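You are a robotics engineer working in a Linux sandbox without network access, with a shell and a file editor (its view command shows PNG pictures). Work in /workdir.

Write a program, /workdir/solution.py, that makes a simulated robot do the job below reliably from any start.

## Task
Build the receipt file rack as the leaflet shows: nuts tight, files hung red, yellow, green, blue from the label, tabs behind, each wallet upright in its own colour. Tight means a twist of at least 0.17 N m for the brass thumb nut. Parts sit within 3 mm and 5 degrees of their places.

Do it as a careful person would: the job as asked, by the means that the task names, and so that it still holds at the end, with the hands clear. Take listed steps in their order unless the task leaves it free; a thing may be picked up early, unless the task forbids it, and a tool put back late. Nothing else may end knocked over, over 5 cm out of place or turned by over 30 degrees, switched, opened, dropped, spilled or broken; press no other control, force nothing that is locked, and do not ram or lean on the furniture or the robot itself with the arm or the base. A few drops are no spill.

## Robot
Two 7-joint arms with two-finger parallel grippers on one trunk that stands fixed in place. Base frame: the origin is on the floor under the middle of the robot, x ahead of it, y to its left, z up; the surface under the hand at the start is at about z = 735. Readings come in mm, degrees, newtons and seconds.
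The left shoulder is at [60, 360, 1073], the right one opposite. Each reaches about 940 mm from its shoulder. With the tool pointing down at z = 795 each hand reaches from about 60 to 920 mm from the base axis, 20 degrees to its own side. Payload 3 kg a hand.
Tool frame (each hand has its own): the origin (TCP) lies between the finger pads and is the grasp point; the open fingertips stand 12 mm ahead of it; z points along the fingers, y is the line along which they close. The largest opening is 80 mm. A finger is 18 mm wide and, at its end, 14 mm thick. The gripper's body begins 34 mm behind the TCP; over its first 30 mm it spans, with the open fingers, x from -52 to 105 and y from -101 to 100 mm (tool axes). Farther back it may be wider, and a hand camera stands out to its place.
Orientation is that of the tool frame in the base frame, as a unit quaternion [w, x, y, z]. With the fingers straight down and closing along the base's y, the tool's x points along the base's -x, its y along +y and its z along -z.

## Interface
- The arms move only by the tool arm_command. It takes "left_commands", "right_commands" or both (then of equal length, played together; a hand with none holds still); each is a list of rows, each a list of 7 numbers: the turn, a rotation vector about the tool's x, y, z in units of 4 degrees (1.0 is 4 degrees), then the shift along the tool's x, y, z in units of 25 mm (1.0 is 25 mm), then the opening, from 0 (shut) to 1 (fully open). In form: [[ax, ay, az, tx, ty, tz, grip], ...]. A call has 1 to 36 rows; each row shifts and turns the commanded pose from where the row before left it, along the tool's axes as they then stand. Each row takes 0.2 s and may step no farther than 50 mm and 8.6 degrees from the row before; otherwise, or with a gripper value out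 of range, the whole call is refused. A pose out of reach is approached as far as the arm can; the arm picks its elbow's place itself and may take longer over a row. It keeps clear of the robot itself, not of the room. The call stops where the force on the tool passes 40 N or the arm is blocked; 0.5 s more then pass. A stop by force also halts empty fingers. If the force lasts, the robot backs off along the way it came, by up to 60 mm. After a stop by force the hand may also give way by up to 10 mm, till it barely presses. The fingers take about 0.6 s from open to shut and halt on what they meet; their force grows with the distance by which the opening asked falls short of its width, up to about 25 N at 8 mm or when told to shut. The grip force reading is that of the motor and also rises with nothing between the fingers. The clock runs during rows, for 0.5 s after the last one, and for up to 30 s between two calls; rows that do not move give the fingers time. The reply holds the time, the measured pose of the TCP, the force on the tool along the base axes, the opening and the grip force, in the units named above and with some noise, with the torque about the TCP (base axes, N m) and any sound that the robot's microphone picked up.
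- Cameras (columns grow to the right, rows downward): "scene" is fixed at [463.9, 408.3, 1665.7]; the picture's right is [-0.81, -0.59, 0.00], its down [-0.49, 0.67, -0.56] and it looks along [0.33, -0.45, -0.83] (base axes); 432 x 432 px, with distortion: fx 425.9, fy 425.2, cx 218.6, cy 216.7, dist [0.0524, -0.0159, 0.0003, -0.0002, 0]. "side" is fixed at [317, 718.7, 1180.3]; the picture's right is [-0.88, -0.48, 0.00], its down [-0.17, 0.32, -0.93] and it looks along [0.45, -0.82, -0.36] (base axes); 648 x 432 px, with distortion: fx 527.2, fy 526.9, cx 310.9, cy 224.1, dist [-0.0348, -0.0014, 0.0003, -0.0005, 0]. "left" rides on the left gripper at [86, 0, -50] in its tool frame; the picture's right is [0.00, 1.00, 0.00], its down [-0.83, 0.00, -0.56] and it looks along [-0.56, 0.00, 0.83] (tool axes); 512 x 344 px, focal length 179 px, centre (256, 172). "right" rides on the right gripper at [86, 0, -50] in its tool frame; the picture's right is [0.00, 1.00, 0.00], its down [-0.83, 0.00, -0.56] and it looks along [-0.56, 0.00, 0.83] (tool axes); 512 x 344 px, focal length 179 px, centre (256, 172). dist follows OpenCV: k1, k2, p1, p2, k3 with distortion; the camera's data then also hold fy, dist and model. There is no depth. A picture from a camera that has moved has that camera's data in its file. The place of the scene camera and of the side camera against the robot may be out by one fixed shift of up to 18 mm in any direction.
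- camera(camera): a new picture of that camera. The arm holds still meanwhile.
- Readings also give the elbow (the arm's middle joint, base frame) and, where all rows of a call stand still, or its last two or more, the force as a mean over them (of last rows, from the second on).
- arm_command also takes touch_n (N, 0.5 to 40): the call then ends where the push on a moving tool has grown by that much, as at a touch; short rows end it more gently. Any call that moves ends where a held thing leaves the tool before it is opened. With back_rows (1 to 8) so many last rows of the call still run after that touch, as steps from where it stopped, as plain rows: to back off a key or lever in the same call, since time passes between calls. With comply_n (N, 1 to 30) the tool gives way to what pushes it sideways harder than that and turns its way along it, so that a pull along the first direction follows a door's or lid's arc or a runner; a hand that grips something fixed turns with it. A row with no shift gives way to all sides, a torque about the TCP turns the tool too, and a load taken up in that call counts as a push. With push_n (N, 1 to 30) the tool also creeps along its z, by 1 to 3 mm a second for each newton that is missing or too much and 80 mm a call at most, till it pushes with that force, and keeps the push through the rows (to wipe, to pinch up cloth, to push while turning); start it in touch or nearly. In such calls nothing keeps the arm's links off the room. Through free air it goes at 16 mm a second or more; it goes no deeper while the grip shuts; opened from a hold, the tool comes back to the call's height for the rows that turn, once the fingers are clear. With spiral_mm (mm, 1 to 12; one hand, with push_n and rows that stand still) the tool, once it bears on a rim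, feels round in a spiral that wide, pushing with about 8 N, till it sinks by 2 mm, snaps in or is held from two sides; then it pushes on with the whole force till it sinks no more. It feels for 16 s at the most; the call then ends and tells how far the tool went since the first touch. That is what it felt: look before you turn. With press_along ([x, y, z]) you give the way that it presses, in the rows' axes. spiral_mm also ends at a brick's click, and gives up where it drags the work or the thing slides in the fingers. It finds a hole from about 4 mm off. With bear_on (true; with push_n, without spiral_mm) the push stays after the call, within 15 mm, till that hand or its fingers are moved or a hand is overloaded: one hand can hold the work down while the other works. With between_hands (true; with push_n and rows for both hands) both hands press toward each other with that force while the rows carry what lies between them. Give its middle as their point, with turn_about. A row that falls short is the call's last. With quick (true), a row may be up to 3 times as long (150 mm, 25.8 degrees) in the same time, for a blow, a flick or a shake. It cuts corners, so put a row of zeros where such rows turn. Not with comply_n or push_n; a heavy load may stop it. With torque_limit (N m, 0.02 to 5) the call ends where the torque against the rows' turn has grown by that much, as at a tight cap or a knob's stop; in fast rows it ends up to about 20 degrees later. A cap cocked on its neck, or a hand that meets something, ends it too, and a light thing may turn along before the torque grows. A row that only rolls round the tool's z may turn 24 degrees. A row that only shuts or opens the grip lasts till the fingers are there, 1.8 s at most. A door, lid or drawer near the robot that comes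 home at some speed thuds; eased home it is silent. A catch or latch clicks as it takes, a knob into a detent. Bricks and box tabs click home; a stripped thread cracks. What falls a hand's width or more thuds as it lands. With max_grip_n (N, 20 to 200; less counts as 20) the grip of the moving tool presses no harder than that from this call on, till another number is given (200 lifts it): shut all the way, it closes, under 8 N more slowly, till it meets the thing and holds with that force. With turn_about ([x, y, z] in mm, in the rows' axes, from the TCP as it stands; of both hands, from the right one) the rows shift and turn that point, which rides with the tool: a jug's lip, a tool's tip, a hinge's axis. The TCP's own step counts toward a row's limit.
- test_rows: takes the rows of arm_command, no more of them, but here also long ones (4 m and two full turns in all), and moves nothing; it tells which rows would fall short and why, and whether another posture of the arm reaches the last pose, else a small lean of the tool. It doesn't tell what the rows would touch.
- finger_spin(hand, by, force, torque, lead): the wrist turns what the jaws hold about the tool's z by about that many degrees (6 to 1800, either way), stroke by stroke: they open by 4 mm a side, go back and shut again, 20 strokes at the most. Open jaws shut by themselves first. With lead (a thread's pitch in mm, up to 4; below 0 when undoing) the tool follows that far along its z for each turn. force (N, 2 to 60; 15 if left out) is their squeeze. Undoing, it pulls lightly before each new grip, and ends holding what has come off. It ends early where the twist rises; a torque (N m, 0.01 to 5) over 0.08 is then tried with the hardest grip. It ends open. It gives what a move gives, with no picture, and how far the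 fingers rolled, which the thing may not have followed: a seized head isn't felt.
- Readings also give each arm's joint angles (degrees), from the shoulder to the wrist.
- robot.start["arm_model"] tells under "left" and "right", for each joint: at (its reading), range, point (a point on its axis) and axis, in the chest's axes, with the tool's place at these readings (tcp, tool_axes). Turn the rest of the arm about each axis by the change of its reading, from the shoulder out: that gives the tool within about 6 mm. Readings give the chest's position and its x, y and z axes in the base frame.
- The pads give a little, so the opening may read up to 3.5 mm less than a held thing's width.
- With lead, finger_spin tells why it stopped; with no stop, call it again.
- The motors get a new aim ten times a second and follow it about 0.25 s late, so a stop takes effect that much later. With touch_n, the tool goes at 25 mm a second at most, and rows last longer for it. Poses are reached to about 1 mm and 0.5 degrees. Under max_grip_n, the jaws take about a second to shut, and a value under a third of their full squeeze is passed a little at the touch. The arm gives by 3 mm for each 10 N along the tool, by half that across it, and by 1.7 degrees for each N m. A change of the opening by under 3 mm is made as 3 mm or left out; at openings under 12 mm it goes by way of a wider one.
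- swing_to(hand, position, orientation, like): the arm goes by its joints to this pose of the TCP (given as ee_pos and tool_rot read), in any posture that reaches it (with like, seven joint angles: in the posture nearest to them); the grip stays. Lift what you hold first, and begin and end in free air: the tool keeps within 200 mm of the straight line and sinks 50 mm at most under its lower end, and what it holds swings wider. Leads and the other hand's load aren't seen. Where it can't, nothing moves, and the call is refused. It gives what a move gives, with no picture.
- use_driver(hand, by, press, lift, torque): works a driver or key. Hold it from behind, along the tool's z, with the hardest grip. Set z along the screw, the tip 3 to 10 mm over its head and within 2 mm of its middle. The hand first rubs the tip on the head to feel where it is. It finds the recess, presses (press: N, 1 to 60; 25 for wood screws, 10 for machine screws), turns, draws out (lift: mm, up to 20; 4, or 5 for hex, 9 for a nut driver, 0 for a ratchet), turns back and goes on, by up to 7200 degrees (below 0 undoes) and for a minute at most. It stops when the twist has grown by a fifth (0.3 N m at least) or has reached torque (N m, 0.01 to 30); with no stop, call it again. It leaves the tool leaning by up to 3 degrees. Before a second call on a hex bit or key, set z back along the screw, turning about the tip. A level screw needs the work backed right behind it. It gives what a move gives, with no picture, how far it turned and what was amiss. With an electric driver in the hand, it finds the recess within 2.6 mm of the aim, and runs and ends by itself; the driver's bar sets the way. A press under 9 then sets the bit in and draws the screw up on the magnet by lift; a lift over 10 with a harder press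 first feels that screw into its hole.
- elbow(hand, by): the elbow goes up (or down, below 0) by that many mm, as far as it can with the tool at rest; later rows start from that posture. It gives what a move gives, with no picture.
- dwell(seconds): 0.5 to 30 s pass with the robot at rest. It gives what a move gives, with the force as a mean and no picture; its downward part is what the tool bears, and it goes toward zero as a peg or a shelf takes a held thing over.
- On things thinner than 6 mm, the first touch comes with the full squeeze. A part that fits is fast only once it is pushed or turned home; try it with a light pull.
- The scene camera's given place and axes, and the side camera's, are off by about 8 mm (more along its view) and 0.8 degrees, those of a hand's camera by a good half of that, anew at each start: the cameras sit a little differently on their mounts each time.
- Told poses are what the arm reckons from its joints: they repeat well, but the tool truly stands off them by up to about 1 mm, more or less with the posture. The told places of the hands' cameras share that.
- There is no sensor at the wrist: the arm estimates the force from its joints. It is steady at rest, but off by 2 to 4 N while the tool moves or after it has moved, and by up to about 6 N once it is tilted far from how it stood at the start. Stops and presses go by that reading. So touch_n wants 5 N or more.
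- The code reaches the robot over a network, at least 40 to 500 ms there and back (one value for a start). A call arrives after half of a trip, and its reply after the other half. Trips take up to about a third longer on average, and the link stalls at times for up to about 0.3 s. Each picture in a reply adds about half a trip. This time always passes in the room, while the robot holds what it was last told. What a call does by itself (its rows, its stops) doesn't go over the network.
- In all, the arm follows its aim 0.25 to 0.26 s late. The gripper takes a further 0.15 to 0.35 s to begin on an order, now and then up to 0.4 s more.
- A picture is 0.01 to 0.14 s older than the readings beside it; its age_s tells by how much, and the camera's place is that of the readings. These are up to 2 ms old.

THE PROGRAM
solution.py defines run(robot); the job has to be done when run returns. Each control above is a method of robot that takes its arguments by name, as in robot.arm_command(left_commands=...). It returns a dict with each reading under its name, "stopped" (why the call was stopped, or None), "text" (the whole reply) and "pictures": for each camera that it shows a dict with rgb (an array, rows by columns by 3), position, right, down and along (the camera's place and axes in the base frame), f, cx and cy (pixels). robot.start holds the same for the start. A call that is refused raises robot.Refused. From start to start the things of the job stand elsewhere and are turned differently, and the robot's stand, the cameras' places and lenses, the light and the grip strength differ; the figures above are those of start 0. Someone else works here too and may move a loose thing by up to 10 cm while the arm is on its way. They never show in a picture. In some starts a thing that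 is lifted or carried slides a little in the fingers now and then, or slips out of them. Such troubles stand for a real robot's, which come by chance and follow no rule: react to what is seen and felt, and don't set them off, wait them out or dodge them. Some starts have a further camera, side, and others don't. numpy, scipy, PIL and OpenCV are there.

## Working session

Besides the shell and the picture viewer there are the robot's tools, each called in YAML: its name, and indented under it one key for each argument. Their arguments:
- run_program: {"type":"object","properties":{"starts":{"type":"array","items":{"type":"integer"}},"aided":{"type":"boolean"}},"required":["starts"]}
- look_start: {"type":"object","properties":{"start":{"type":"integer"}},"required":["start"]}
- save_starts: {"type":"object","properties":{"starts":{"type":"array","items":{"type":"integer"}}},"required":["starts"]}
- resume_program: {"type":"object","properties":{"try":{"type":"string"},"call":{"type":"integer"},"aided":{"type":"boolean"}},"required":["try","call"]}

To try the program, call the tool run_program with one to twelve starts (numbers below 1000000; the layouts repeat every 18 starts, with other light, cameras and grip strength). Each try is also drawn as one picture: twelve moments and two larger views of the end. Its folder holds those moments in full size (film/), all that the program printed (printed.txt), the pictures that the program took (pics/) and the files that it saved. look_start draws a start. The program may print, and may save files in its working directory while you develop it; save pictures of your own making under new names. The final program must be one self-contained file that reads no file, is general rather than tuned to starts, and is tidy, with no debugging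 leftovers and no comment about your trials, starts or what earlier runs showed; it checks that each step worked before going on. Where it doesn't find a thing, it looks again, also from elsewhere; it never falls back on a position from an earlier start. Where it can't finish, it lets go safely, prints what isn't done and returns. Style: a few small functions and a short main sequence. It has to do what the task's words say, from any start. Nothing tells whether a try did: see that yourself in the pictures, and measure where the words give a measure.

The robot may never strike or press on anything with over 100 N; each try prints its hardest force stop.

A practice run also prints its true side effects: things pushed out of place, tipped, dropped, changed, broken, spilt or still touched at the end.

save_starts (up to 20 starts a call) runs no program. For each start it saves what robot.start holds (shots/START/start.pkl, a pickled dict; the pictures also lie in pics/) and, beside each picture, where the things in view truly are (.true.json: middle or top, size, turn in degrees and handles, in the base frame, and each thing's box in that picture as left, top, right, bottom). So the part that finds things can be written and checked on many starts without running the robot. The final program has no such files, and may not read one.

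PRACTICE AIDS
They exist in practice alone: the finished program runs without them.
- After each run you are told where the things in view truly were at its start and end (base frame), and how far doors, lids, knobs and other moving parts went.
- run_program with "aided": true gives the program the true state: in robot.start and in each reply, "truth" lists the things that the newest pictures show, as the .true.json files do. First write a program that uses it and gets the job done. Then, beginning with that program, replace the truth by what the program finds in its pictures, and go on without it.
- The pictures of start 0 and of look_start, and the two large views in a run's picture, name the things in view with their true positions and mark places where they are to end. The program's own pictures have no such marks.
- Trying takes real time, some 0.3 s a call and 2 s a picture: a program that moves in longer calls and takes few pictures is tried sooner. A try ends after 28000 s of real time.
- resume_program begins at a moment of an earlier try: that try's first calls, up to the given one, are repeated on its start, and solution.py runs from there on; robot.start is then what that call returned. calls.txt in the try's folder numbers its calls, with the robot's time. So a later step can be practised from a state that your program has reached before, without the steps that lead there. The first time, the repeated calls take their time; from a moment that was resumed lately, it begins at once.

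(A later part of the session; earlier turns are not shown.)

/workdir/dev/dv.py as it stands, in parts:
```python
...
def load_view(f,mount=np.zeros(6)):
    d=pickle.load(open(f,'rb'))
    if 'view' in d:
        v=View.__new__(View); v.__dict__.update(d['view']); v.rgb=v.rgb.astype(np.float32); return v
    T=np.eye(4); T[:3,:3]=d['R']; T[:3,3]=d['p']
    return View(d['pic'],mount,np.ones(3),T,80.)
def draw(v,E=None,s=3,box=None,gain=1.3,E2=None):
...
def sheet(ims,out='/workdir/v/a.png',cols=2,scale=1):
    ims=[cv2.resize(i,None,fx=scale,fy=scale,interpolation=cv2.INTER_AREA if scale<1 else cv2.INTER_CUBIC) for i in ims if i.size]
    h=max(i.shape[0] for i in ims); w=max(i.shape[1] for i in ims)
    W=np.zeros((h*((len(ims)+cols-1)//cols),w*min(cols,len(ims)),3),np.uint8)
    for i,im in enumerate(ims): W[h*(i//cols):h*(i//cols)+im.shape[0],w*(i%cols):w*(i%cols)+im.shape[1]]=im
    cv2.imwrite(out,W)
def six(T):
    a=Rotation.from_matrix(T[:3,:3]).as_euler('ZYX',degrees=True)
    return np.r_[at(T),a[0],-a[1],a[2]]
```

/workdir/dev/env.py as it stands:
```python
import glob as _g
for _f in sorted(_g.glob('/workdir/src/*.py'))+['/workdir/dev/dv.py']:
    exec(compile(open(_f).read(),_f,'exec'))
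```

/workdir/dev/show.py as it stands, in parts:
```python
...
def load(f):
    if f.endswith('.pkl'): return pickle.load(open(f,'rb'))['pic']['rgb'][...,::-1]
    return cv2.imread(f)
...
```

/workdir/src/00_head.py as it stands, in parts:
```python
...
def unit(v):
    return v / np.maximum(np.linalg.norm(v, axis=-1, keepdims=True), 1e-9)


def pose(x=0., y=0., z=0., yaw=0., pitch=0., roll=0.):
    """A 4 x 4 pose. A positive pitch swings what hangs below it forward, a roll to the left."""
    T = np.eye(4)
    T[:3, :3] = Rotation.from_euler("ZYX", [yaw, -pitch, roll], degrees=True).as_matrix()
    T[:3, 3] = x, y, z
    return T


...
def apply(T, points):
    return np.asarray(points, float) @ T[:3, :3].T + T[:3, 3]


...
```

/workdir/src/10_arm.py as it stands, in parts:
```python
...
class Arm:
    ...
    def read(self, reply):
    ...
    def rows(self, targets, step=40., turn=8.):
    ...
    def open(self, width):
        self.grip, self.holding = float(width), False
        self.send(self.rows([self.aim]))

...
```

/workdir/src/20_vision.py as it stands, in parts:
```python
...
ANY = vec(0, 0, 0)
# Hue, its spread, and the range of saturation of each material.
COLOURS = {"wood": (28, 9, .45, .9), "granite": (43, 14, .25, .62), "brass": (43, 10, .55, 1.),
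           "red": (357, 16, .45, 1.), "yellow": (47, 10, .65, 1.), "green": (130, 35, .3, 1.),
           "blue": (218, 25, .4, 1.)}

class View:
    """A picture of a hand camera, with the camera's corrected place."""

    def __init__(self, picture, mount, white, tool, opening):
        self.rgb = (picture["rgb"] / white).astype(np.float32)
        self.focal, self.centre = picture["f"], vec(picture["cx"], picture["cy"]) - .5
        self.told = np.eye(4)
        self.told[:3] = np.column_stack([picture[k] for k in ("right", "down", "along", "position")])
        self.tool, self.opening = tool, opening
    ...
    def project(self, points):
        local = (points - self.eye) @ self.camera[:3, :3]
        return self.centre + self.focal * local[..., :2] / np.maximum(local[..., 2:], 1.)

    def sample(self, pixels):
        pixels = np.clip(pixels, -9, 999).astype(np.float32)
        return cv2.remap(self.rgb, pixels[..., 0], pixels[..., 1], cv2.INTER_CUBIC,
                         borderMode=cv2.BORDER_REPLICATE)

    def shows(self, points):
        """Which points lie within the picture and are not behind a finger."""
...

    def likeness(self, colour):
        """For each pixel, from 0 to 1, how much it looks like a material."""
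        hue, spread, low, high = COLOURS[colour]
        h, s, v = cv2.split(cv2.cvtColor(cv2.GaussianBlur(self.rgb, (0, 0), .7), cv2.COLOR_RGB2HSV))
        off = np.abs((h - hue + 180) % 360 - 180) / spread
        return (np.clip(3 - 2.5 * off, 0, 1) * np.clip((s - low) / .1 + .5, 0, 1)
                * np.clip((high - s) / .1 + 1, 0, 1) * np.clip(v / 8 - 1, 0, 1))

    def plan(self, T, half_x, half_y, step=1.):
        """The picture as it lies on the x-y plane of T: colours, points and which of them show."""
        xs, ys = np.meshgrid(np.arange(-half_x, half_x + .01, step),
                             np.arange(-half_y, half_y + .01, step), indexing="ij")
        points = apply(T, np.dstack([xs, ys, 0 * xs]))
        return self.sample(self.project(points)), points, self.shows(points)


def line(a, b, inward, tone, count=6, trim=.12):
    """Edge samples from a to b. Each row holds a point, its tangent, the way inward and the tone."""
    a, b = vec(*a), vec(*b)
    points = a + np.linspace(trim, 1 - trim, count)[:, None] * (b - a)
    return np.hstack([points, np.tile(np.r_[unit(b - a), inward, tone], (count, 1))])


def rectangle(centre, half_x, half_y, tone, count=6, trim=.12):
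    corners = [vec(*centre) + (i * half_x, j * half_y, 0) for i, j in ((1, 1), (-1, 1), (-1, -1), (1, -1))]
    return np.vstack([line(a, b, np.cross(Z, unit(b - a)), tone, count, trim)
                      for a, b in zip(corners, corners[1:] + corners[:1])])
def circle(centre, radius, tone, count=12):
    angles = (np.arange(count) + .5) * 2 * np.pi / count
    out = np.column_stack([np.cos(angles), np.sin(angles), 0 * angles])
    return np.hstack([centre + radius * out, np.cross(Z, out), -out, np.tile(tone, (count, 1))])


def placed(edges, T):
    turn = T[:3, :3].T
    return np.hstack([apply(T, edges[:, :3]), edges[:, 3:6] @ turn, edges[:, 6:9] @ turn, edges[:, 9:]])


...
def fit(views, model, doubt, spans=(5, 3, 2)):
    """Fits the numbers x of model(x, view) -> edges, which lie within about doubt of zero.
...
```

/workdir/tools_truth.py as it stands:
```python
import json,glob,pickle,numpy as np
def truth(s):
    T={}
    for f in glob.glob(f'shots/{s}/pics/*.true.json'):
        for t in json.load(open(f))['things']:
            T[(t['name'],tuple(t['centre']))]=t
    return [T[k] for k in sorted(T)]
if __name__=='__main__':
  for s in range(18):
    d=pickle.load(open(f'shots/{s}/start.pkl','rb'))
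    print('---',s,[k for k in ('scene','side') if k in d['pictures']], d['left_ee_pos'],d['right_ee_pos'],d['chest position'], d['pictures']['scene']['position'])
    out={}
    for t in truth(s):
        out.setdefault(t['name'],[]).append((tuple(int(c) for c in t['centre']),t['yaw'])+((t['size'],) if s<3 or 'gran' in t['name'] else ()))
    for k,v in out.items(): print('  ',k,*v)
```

View /workdir/v/a.png

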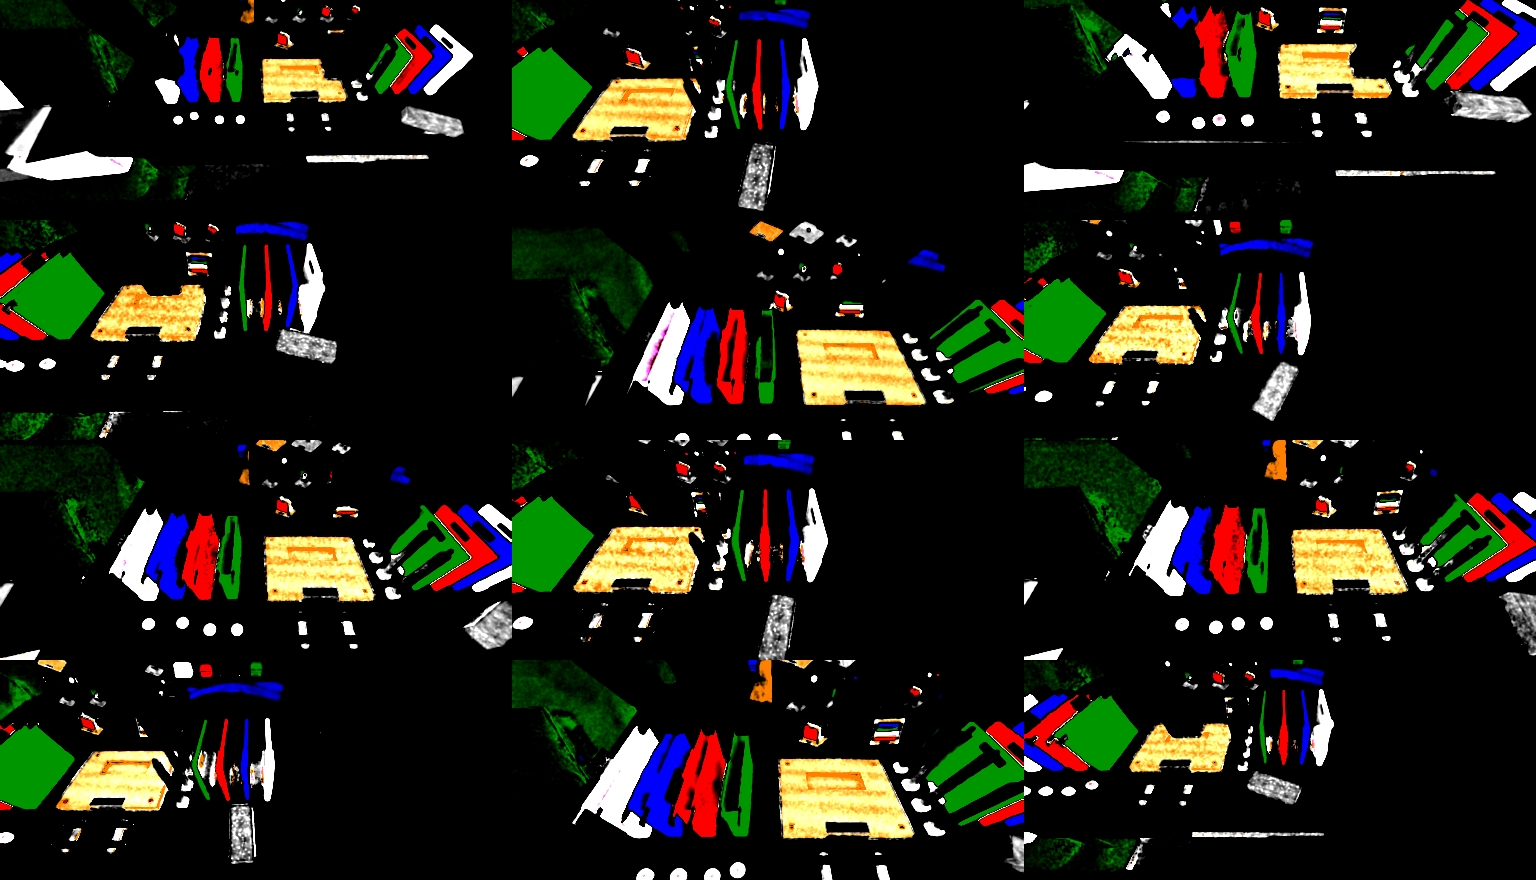

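```bash
cd /workdir; cat > dev/t.py <<'E'
exec(open('/workdir/dev/env.py').read())
from tools_truth import truth
import collections
S=collections.defaultdict(list)
def grey(v):
    c,P,ok=v.plan(pose(650,0,744),70,500,3)
    c=c[ok]+1; c/=c.mean(1,keepdims=True)
    w=np.median(c,0)
    for r in (.15,.1,.06): w=c[np.linalg.norm(c-w,axis=1)<r].mean(0)
    return w
for s in range(18):
  d=pickle.load(open(f'shots/{s}/start.pkl','rb')); Tr={t['name']:t for t in truth(s)}
  yb=Tr['file rail']['centre'][1]
  for h in ('left','right'):
    T=pose(*d[h+'_ee_pos'])@DOWN
    v=View(d['pictures'][h],np.zeros(6),np.ones(3),T,80)
    v=View(d['pictures'][h],np.zeros(6),grey(v),T,80)
    def add(n,T,hx,hy):
        c,P,ok=v.plan(T,hx,hy,2)
        if ok.mean()>.8: S[n].append(cv2.cvtColor(np.median(c[ok],0)[None,None].astype(np.float32),cv2.COLOR_RGB2HSV)[0,0])
    t=Tr['granite weight']
    if h=='right': add('granite',pose(*t['centre'][:2],774,t['yaw']),50,15)
    add('wood',pose(760,yb,766),15,60)
    add('rail',pose(610,yb,758),2,60)
    add('mat',pose(630,yb+130,744),10,10)
    add('rest',pose(633,yb+48,752),6,2)
    for c in ('red','yellow','green','blue'):
        if h=='left': add('f'+c,pose(703,Tr[c+' receipt file']['centre'][1],790,0,90),20,6)
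    if h=='left':
        L=v.likeness('brass'); 
        u=v.project(vec(*Tr['brass thumb nut']['centre'])).astype(int)
        m=L[u[1]-9:u[1]+9,u[0]-9:u[0]+9]>.9
        if m.sum()>5: S['brass'].append(cv2.cvtColor(np.median(v.rgb[u[1]-9:u[1]+9,u[0]-9:u[0]+9][m],0)[None,None],cv2.COLOR_RGB2HSV)[0,0])
for k,a in S.items():
    a=np.array(a); 
    if k=='fred': a[:,0]=(a[:,0]+180)%360-180
    print(k,len(a),*[np.percentile(a[:,i],[3,20,50,80,97]) for i in range(3)])
E
PYTHONPATH=. python3 dev/t.py
```

```text
Traceback (most recent call last):
  File "/workdir/dev/t.py", line 1, in <module>
    exec(open('/workdir/dev/env.py').read())
    ~~~~^^^^^^^^^^^^^^^^^^^^^^^^^^^^^^^^^^^^
  File "<string>", line 3, in <module>
  File "/workdir/src/00_head.py", line 6, in <module>
    import cv2
ModuleNotFoundError: No module named 'cv2'
```

```bash
cd /workdir; sed -i "1a sys.path.append('/workdir')" dev/t.py; python3 dev/t.py
```

```text
wood 33 [27.38 28.02 28.28 28.69 29.16] [0.54 0.56 0.57 0.59 0.59] [ 66.64  72.76  84.18  92.88 106.02]
rail 36 [ 15.71  47.93 217.56 230.5  326.71] [0.   0.01 0.03 0.04 0.09] [ 56.96  87.98  99.55 109.93 122.79]
mat 36 [ 32.23  64.28 103.9  173.43 225.75] [0.   0.01 0.01 0.02 0.02] [ 63.06  70.55  78.58  84.94 100.22]
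rest 36 [26.77 31.24 32.34 34.27 43.08] [0.07 0.4  0.47 0.5  0.77] [ 25.19  49.75  75.13  91.61 102.89]
fred 17 [3.05 3.22 3.72 4.16 4.31] [0.66 0.67 0.68 0.68 0.7 ] [ 94.28 102.52 111.74 121.18 138.88]
fyellow 18 [43.19 43.82 44.35 45.18 45.64] [0.64 0.71 0.73 0.76 0.76] [131.71 136.79 144.7  156.42 179.27]
fgreen 18 [129.42 130.25 131.36 132.27 134.68] [0.4  0.43 0.44 0.44 0.45] [58.38 69.66 74.98 80.52 91.73]
fblue 17 [217.43 217.9  218.24 218.48 219.12] [0.56 0.58 0.59 0.6  0.61] [ 89.39  93.9   98.42 109.75 125.74]
brass 18 [40.81 41.59 42.37 43.18 44.24] [0.65 0.66 0.68 0.71 0.74] [ 86.03  99.41 107.21 120.87 147.26]
granite 18 [39.16 39.74 40.3  40.74 41.11] [0.26 0.26 0.27 0.28 0.29] [ 88.25 104.32 113.69 124.65 143.94]
```

```bash
cd /workdir; python3 - <<'E'
s=open('/workdir/src/20_vision.py').read()
a=s.index('COLOURS = {'); b=s.index('class View')
s=s[:a]+'''COLOURS = {"wood": (29, 9, .35, .85), "granite": (40, 14, .15, .42), "brass": (43, 8, .5, 1.),
           "red": (2, 14, .4, 1.), "yellow": (45, 9, .5, 1.), "green": (131, 30, .25, 1.),
           "blue": (218, 22, .35, 1.)}


'''+s[b:]
a=s.index('    def likeness'); b=s.index('def line(')
s=s[:a]+'''    def likeness(self, colour):
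        """For each pixel, from 0 to 1, how much it looks like a material; a half behind the fingers."""
        h, s, v = cv2.split(cv2.cvtColor(cv2.GaussianBlur(self.rgb, (0, 0), .7), cv2.COLOR_RGB2HSV))
        if colour == "metal":
            ground = cv2.morphologyEx(cv2.GaussianBlur(v, (0, 0), 1), cv2.MORPH_OPEN, np.ones((31, 31)))
            like = np.clip((v / (ground + 1) - 1.1) / .2, 0, 1) * np.clip((.22 - s) / .08, 0, 1)
        else:
            hue, spread, low, high = COLOURS[colour]
            like = (np.clip(3 - 2.5 * np.abs((h - hue + 180) % 360 - 180) / spread, 0, 1)
                    * np.clip((s - low) / .1 + .5, 0, 1) * np.clip((high - s) / .1 + 1, 0, 1)
                    * np.clip(v / 6 - 1, 0, 1))
        pixels = np.dstack(np.meshgrid(np.arange(h.shape[1]), np.arange(h.shape[0])))
        rays = np.dstack([(pixels - self.centre) / self.focal, np.ones_like(h)])
        return np.where(self.shows(apply(self.camera, 500 * rays)), like, .5)

    def grey(self, points):
        """The camera's colour cast, from points that mostly lie on grey surfaces."""
        colours = self.sample(self.project(points)[None])[0][self.shows(points)] + 1
        colours /= colours.mean(1, keepdims=True)
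        cast = np.median(colours, 0)
        for radius in (.2, .12, .07):
            cast = colours[np.linalg.norm(colours - cast, axis=1) < radius].mean(0)
        return cast


'''+s[b:]
s+='''def prism(footprint, height):
    """The top and the bottom corners of a part whose origin is the middle of its top."""
    return np.array([[(x, y, z) for x, y in footprint] for z in (0, -height)], float)


def box(length, width, height):
    return prism([(i * length / 2, j * width / 2) for i, j in ((1, 1), (-1, 1), (-1, -1), (1, -1))], height)


def outline(shape, T, view, tone):
    """The edges of a prism that bound it in a view, in the part's own frame."""
    eye, (top, bottom) = apply(inv(T), view.eye), shape
    facing = np.sum(np.cross(np.roll(top, -1, 0) - top, Z) * (eye - top), 1) > 0
    ends = []
    for i in range(len(top)):
        if facing[i - 1] != (eye[2] > top[0, 2]):
            ends.append((top[i - 1], top[i]))
        if facing[i - 1] != (eye[2] < bottom[0, 2]):
            ends.append((bottom[i - 1], bottom[i]))
        if facing[i - 1] != facing[i]:
            ends.append((top[i], bottom[i]))
    return np.vstack([line(a, b, unit(shape.mean((0, 1)) - (a + b) / 2), tone,
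                           int(np.clip(np.linalg.norm(b - a) / 3, 2, 12)), .15) for a, b in ends])


def grid(*ranges):
    """All combinations of values from -half to half, for each (half, step)."""
    values = [np.arange(-(half // step), half // step + 1) * step for half, step in ranges]
    return np.stack(np.meshgrid(*values, indexing="ij"), -1).reshape(-1, len(ranges))


def poses(rows):
    """Many poses at once, from rows of x, y, z, yaw and pitch."""
    T = np.tile(np.eye(4), (len(rows), 1, 1))
    T[:, :3, :3] = Rotation.from_euler("ZY", rows[:, 3:] * (1, -1), degrees=True).as_matrix()
    T[:, :3, 3] = rows[:, :3]
    return T


def match(view, like, shape, T):
    """For each pose, how well the part fills a patch of its colour: 1 is a perfect match."""
    def look_up(pixels):
        pixels = np.clip(np.rint(pixels), 0, vec(*like.shape[::-1]) - 1).astype(int)
        return like[pixels[..., 1], pixels[..., 0]].mean(1)

    def project(points):
        return view.project(points @ T[:, :3, :3].transpose(0, 2, 1) + T[:, None, :3, 3])

    ring = np.concatenate([shape + k * (np.roll(shape, 1, 1) - shape)
                           for k in np.arange(0, 1, shape.shape[1] / 16)], 1)
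    rim = np.vstack([*ring, shape.mean(0)])
    middle, half = rim.mean(0), np.ptp(rim, axis=0) / 2
    inner = middle + (rim - middle) * np.clip(1 - 2.5 / half, .5, .93)
    pixels = project(rim)
    outer = []
    for way in circle(0, 1, ANY, 16)[:, :2]:
        farthest = pixels[np.arange(len(T)), np.argmax(pixels @ way, 1)]
        outer.append(farthest + 3 * way)
    return look_up(project(inner)) - .7 * look_up(np.stack(outer, 1))


def search(view, colour, shape, guess, ranges, like=None):
    """The best pose near a guess, and its score. The ranges are those of x, y, z, yaw and pitch."""
    like = view.likeness(colour) if like is None else like
    for _ in range(3):
        T = guess @ poses(grid(*ranges))
        if len(T) > 3000:
            middles = view.project(T[:, :3, 3] + T[:, :3, :3] @ shape.mean((0, 1)))
            pixels = np.clip(middles, 0, vec(*like.shape[::-1]) - 1).astype(int)
            likely = cv2.dilate(like, np.ones((7, 7)))[pixels[:, 1], pixels[:, 0]] > .6
            T = T[likely | (np.arange(len(T)) == len(T) // 2)]
        scores = np.concatenate([match(view, like, shape, T[i:i + 4000]) for i in range(0, len(T), 4000)])
        guess = T[np.argmax(scores)]
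        ranges = [(min(half, step), step / 2) for half, step in ranges]
    return guess, scores.max()


'''
open('/workdir/src/20_vision.py','w').write(s)
E
cat > dev/t.py <<'E'
exec(open('/workdir/dev/env.py').read())
import time
M={('0','r'):[3.34,2.45,8.91,-0.34,-0.03,-0.02],('0','l'):[-2.91,2.46,-2.27,.55,-.04,.03],('8','r'):[-2.17,2.95,-6.42,.46,0,.21],('8','l'):[-2.99,-7.55,-5.9,.49,.15,.01]}
ims=[]
FIX=(0,1)
for s,yb in (('0',-86),('8',64)):
    run=f'runs/007_start{s}/'
    W={}
    for h in 'lr':
        v=load_view(run+f's{h}.pkl'); W[h]=v.grey(vec(650,0,744)+grid((70,4),(500,4),FIX))
    def V(n,h):
        v=load_view(run+n+'.pkl',np.array(M[s,h])); v.rgb=(v.rgb/W[h]).astype(np.float32); return v
    def go(v,colour,shape,guess,ranges,tone=ANY):
        t=time.time()
        T,q=search(v,colour,shape,guess,ranges)
        E=outline(shape,T,v,tone)
        x,q2=fit([v],lambda x,v:placed(E,T@pose(x[0],x[1],0,x[2])),[3,3,3],(3,2,1.5))
        T2=T@pose(x[0],x[1],0,x[2])
        print(s,colour,six(T)[:4],round(q,2),six(T2)[:4],round(q2,2),round(time.time()-t,2))
        ims.append(draw(v,placed(E,T2),2,15)); return T2
    go(V('sr','r'),'wood',box(200,250,22),pose(780,0,766),[(150,10),(300,10),FIX,(30,6),FIX])
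    go(V('sr','r'),'granite',box(130,50,30),pose(650,yb-330,774),[(120,6),(200,6),FIX,(90,9),FIX])
    go(V('cl0','l'),'metal',box(188,14,6),pose(610,yb,758,90),[(20,4),(20,3),FIX,(12,3),FIX])
    go(V('cl0','l'),'brass',prism(circle(0,11,ANY,16)[:,:2],14),pose(630,yb+200,758),[(60,3),(60,3),FIX,FIX,FIX])
    go(V('p2','r'),'red',box(164,11,136),pose(810,yb-297,880),[(60,6),(60,3),FIX,(15,3),FIX])
    go(V('q0','l'),'red',box(184,30,125),pose(795,yb+273,869),[(60,6),(60,3),FIX,(15,3),FIX])
    go(V('p0','r'),'wood',box(22,22,12),pose(720,yb-182,756),[(20,2),(20,2),FIX,FIX,FIX])
sheet(ims,cols=7,scale=.8)
E
python3 dev/t.py
```

```text
0 wood [797.5 -87.5 766.    1.5] 0.93 [801.08 -85.79 766.    -0.54] 0.6 0.1
0 granite [ 613.43 -417.39  774.     65.25] 1.0 [ 614.68 -413.85  774.     66.25] 0.97 0.14
0 metal [610. -94. 758.  90.] 0.95 [610.66 -95.28 758.    90.04] 0.83 0.04
0 brass [629.25 105.75 758.     0.  ] 1.0 [630.51 105.54 758.    -0.12] 0.7 0.04
0 red [ 813.02 -374.31  880.      5.25] 0.72 [ 810.28 -375.59  880.      5.22] 0.39 0.05
0 red [790.34 186.1  869.     0.75] 0.79 [791.21 186.18 869.     0.49] 0.56 0.06
0 wood [ 719.  -268.5  756.     0. ] 0.83 [ 719.28 -269.42  756.      1.03] 0.47 0.03
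8 wood [797.5  72.5 766.    0. ] 0.75 [801.86  65.05 766.     0.03] 0.83 0.09
8 granite [ 623.72 -288.07  774.    -13.5 ] 1.0 [ 625.78 -285.84  774.    -11.46] 0.87 0.14
8 metal [612.25  63.   758.    90.75] 1.0 [611.35  63.18 758.    90.02] 0.92 0.04
8 brass [631.5  315.75 758.     0.  ] 1.0 [631.09 313.48 758.    -0.11] 0.55 0.04
8 red [ 807. -233.  880.    0.] 0.64 [ 811.05 -233.35  880.      0.12] 0.89 0.05
8 red [802.37 314.98 869.    -7.5 ] 0.69 [803.76 316.43 869.    -5.99] 0.32 0.07
8 wood [ 720.5 -115.   756.     0. ] 0.83 [ 719.87 -115.31  756.      0.24] 0.5 0.03
```

View /workdir/v/a.png

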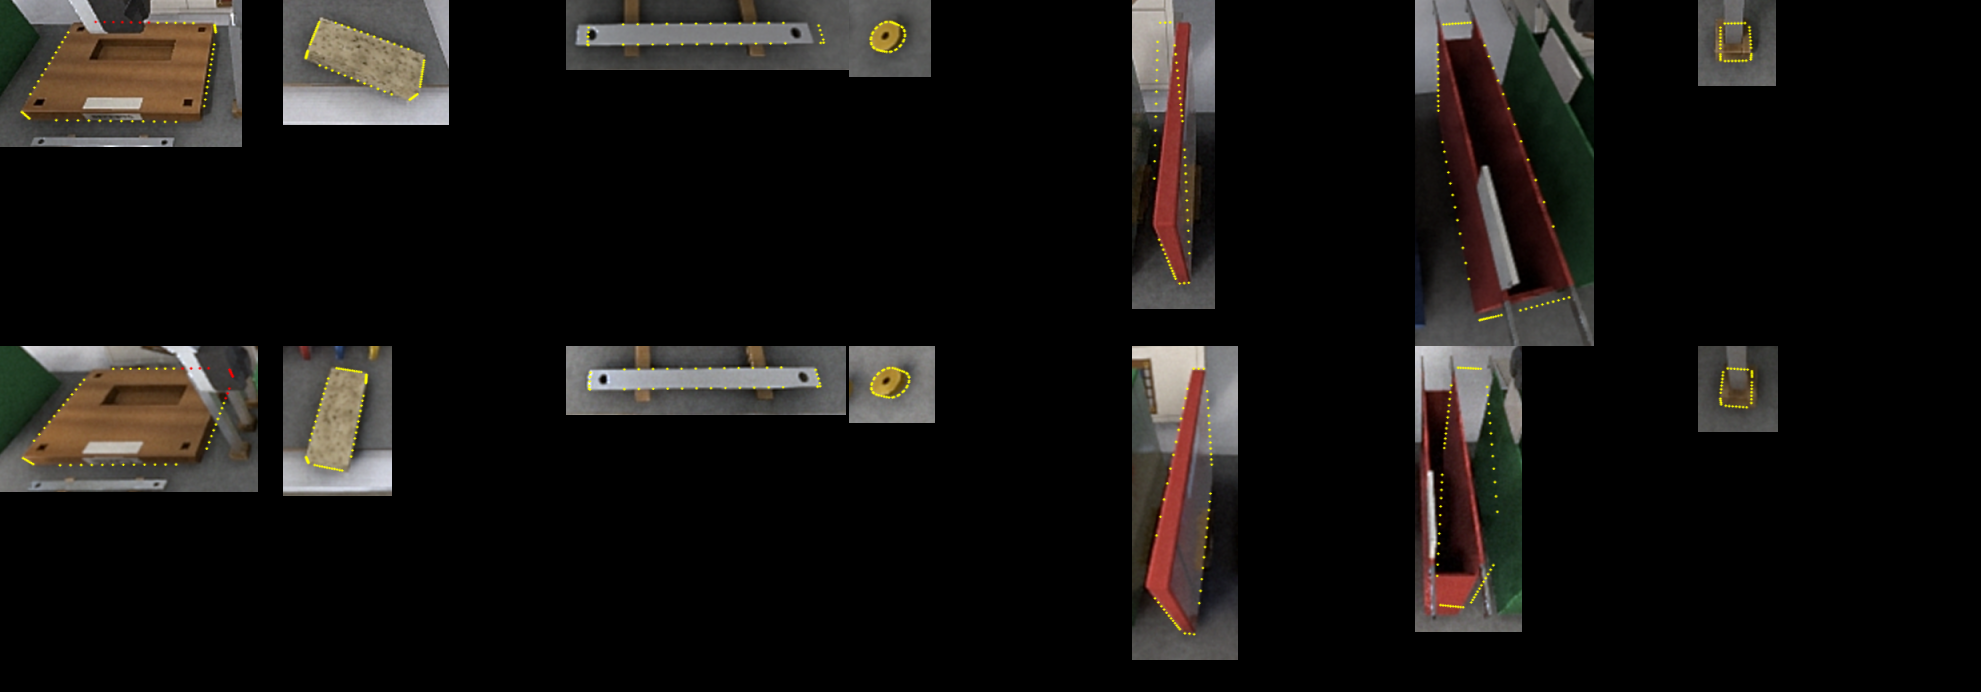

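```bash
cd /workdir; python3 - <<'E'
s=open('/workdir/src/20_vision.py').read()
a=s.index('def match(')
s=s[:a]+'''def skeleton(shape, margin):
    """Points along all edges of a prism, drawn in by a margin and pushed out by it."""
    shares = (np.arange(24 // shape.shape[1]) + .5) / (24 // shape.shape[1])
    points = np.vstack([*np.concatenate([shape + k * (np.roll(shape, 1, 1) - shape) for k in shares]),
                        *(shape[0] + k * (shape[1] - shape[0]) for k in shares[::2])])
    middle, half = shape.mean((0, 1)), np.ptp(shape, axis=(0, 1)) / 2
    way = (points - middle) / half
    way = way * np.abs(way) ** 4 if shape.shape[1] == 4 else way
    return points - way * np.minimum(margin, half * .7), points + way * margin


def search(view, like, shape, guess, ranges):
    """The pose near a guess at which a part best fills a patch of its colour, and how full it is.

    The ranges are (half width, step) for x, y, z, yaw and pitch, in the part's frame.
    """
    def look_up(image, points, T):
        pixels = view.project(points @ T[:, :3, :3].transpose(0, 2, 1) + T[:, None, :3, 3])
        pixels = np.clip(np.rint(pixels), 0, vec(*image.shape[::-1]) - 1).astype(int)
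        return image[pixels[..., 1], pixels[..., 0]].mean(1)

    for _ in range(3):
        T = guess @ poses(grid(*ranges))
        inner, outer = skeleton(shape, max(1.5, min(ranges[0][1], ranges[1][1])))
        if len(T) > 3000:
            T = T[np.argsort(-look_up(like, inner[::7], T))[:max(3000, len(T) // 20)]]
        full = look_up(like, inner, T)
        best = np.argmax(full - look_up(like, outer, T))
        guess = T[best]
        ranges = [(min(half, step), step / 2) for half, step in ranges]
    return guess, full[best]


'''
open('/workdir/src/20_vision.py','w').write(s)
s=open('/workdir/dev/t.py').read()
s=s.replace("search(v,colour,shape","search(v,v.likeness(colour),shape").replace("box(164,11,136)","box(164,11,12)")
s=s.replace("sheet(ims,cols=7,scale=.8)",'''
def ortho(v,T,hx,hy,sc=4):
    xs,ys=np.meshgrid(np.arange(-hx,hx,1/sc),np.arange(-hy,hy,1/sc),indexing='ij')
    im=np.clip(v.sample(v.project(apply(T,np.dstack([xs,ys,0*xs]))))[...,::-1]*1.5,0,255).astype(np.uint8).copy()
    for k in range(-(hx//10)*10,hx,10):
        im[(k+hx)*sc,::6]=(0,255,255); cv2.putText(im,str(k),(0,(k+hx)*sc),0,.35,(0,255,255))
    for k in range(-(hy//10)*10,hy,10):
        im[::6,(k+hy)*sc]=(0,255,255); cv2.putText(im,str(k),((k+hy)*sc,10),0,.35,(0,255,255))
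    return im
def wall(x,y,z):
    T=np.eye(4); T[:3,:3]=np.column_stack([-Z,X,-Y]); T[:3,3]=x,y,z; return T
s='8';yb=64
sheet([ortho(V('q1','l'),wall(795,yb+339+15,870),35,130,6),ortho(V('q2','l'),wall(795,yb+273+15,870),35,130,6),ortho(V('p3','r'),wall(800,yb-182-6,880),35,130,6)],cols=1)
''')
open('/workdir/dev/t.py','w').write(s)
E
python3 dev/t.py
```

```text
0 wood [800. -85. 766.   0.] 0.92 [801.4  -85.61 766.    -0.6 ] 0.58 0.1
0 granite [ 615.52 -414.13  774.     67.5 ] 0.99 [ 614.7  -413.82  774.     66.37] 0.99 0.16
0 metal [610.75 -85.   758.    90.  ] 1.0 [610.67 -86.5  758.    89.97] 1.0 0.04
0 brass [631.5  164.25 758.     0.  ] 0.97 [630.65 163.49 758.    -0.02] 0.57 0.04
0 red [ 810.   -382.25  880.      0.75] 1.0 [ 810.13 -382.54  880.      0.32] 0.58 0.06
0 red [795.  187.  869.    1.5] 0.72 [796.65 185.93 869.     0.2 ] 0.6 0.06
0 wood [ 718.5 -267.5  756.     0. ] 0.85 [ 719.18 -265.64  756.      1.1 ] 0.53 0.03
8 wood [803.02  67.53 766.     0.  ] 0.82 [802.84  65.1  766.     0.59] 0.83 0.07
8 granite [ 625.34 -289.41  774.    -13.5 ] 0.94 [ 625.82 -285.88  774.    -11.42] 0.88 0.12
8 metal [610.75  64.   758.    90.  ] 1.0 [611.34  63.2  758.    90.01] 0.92 0.04
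8 brass [631.5  255.75 758.     0.  ] 0.99 [631.42 255.28 758.     0.09] 0.6 0.04
8 red [ 807.   -232.25  880.      0.75] 0.92 [ 806.97 -232.71  880.      0.71] 0.29 0.06
8 red [771.   335.5  869.     0.75] 0.57 [769.88 336.44 869.     0.39] 0.63 0.06
8 wood [ 720. -115.  756.    0.] 0.86 [ 719.88 -115.3   756.      0.26] 0.5 0.03
```

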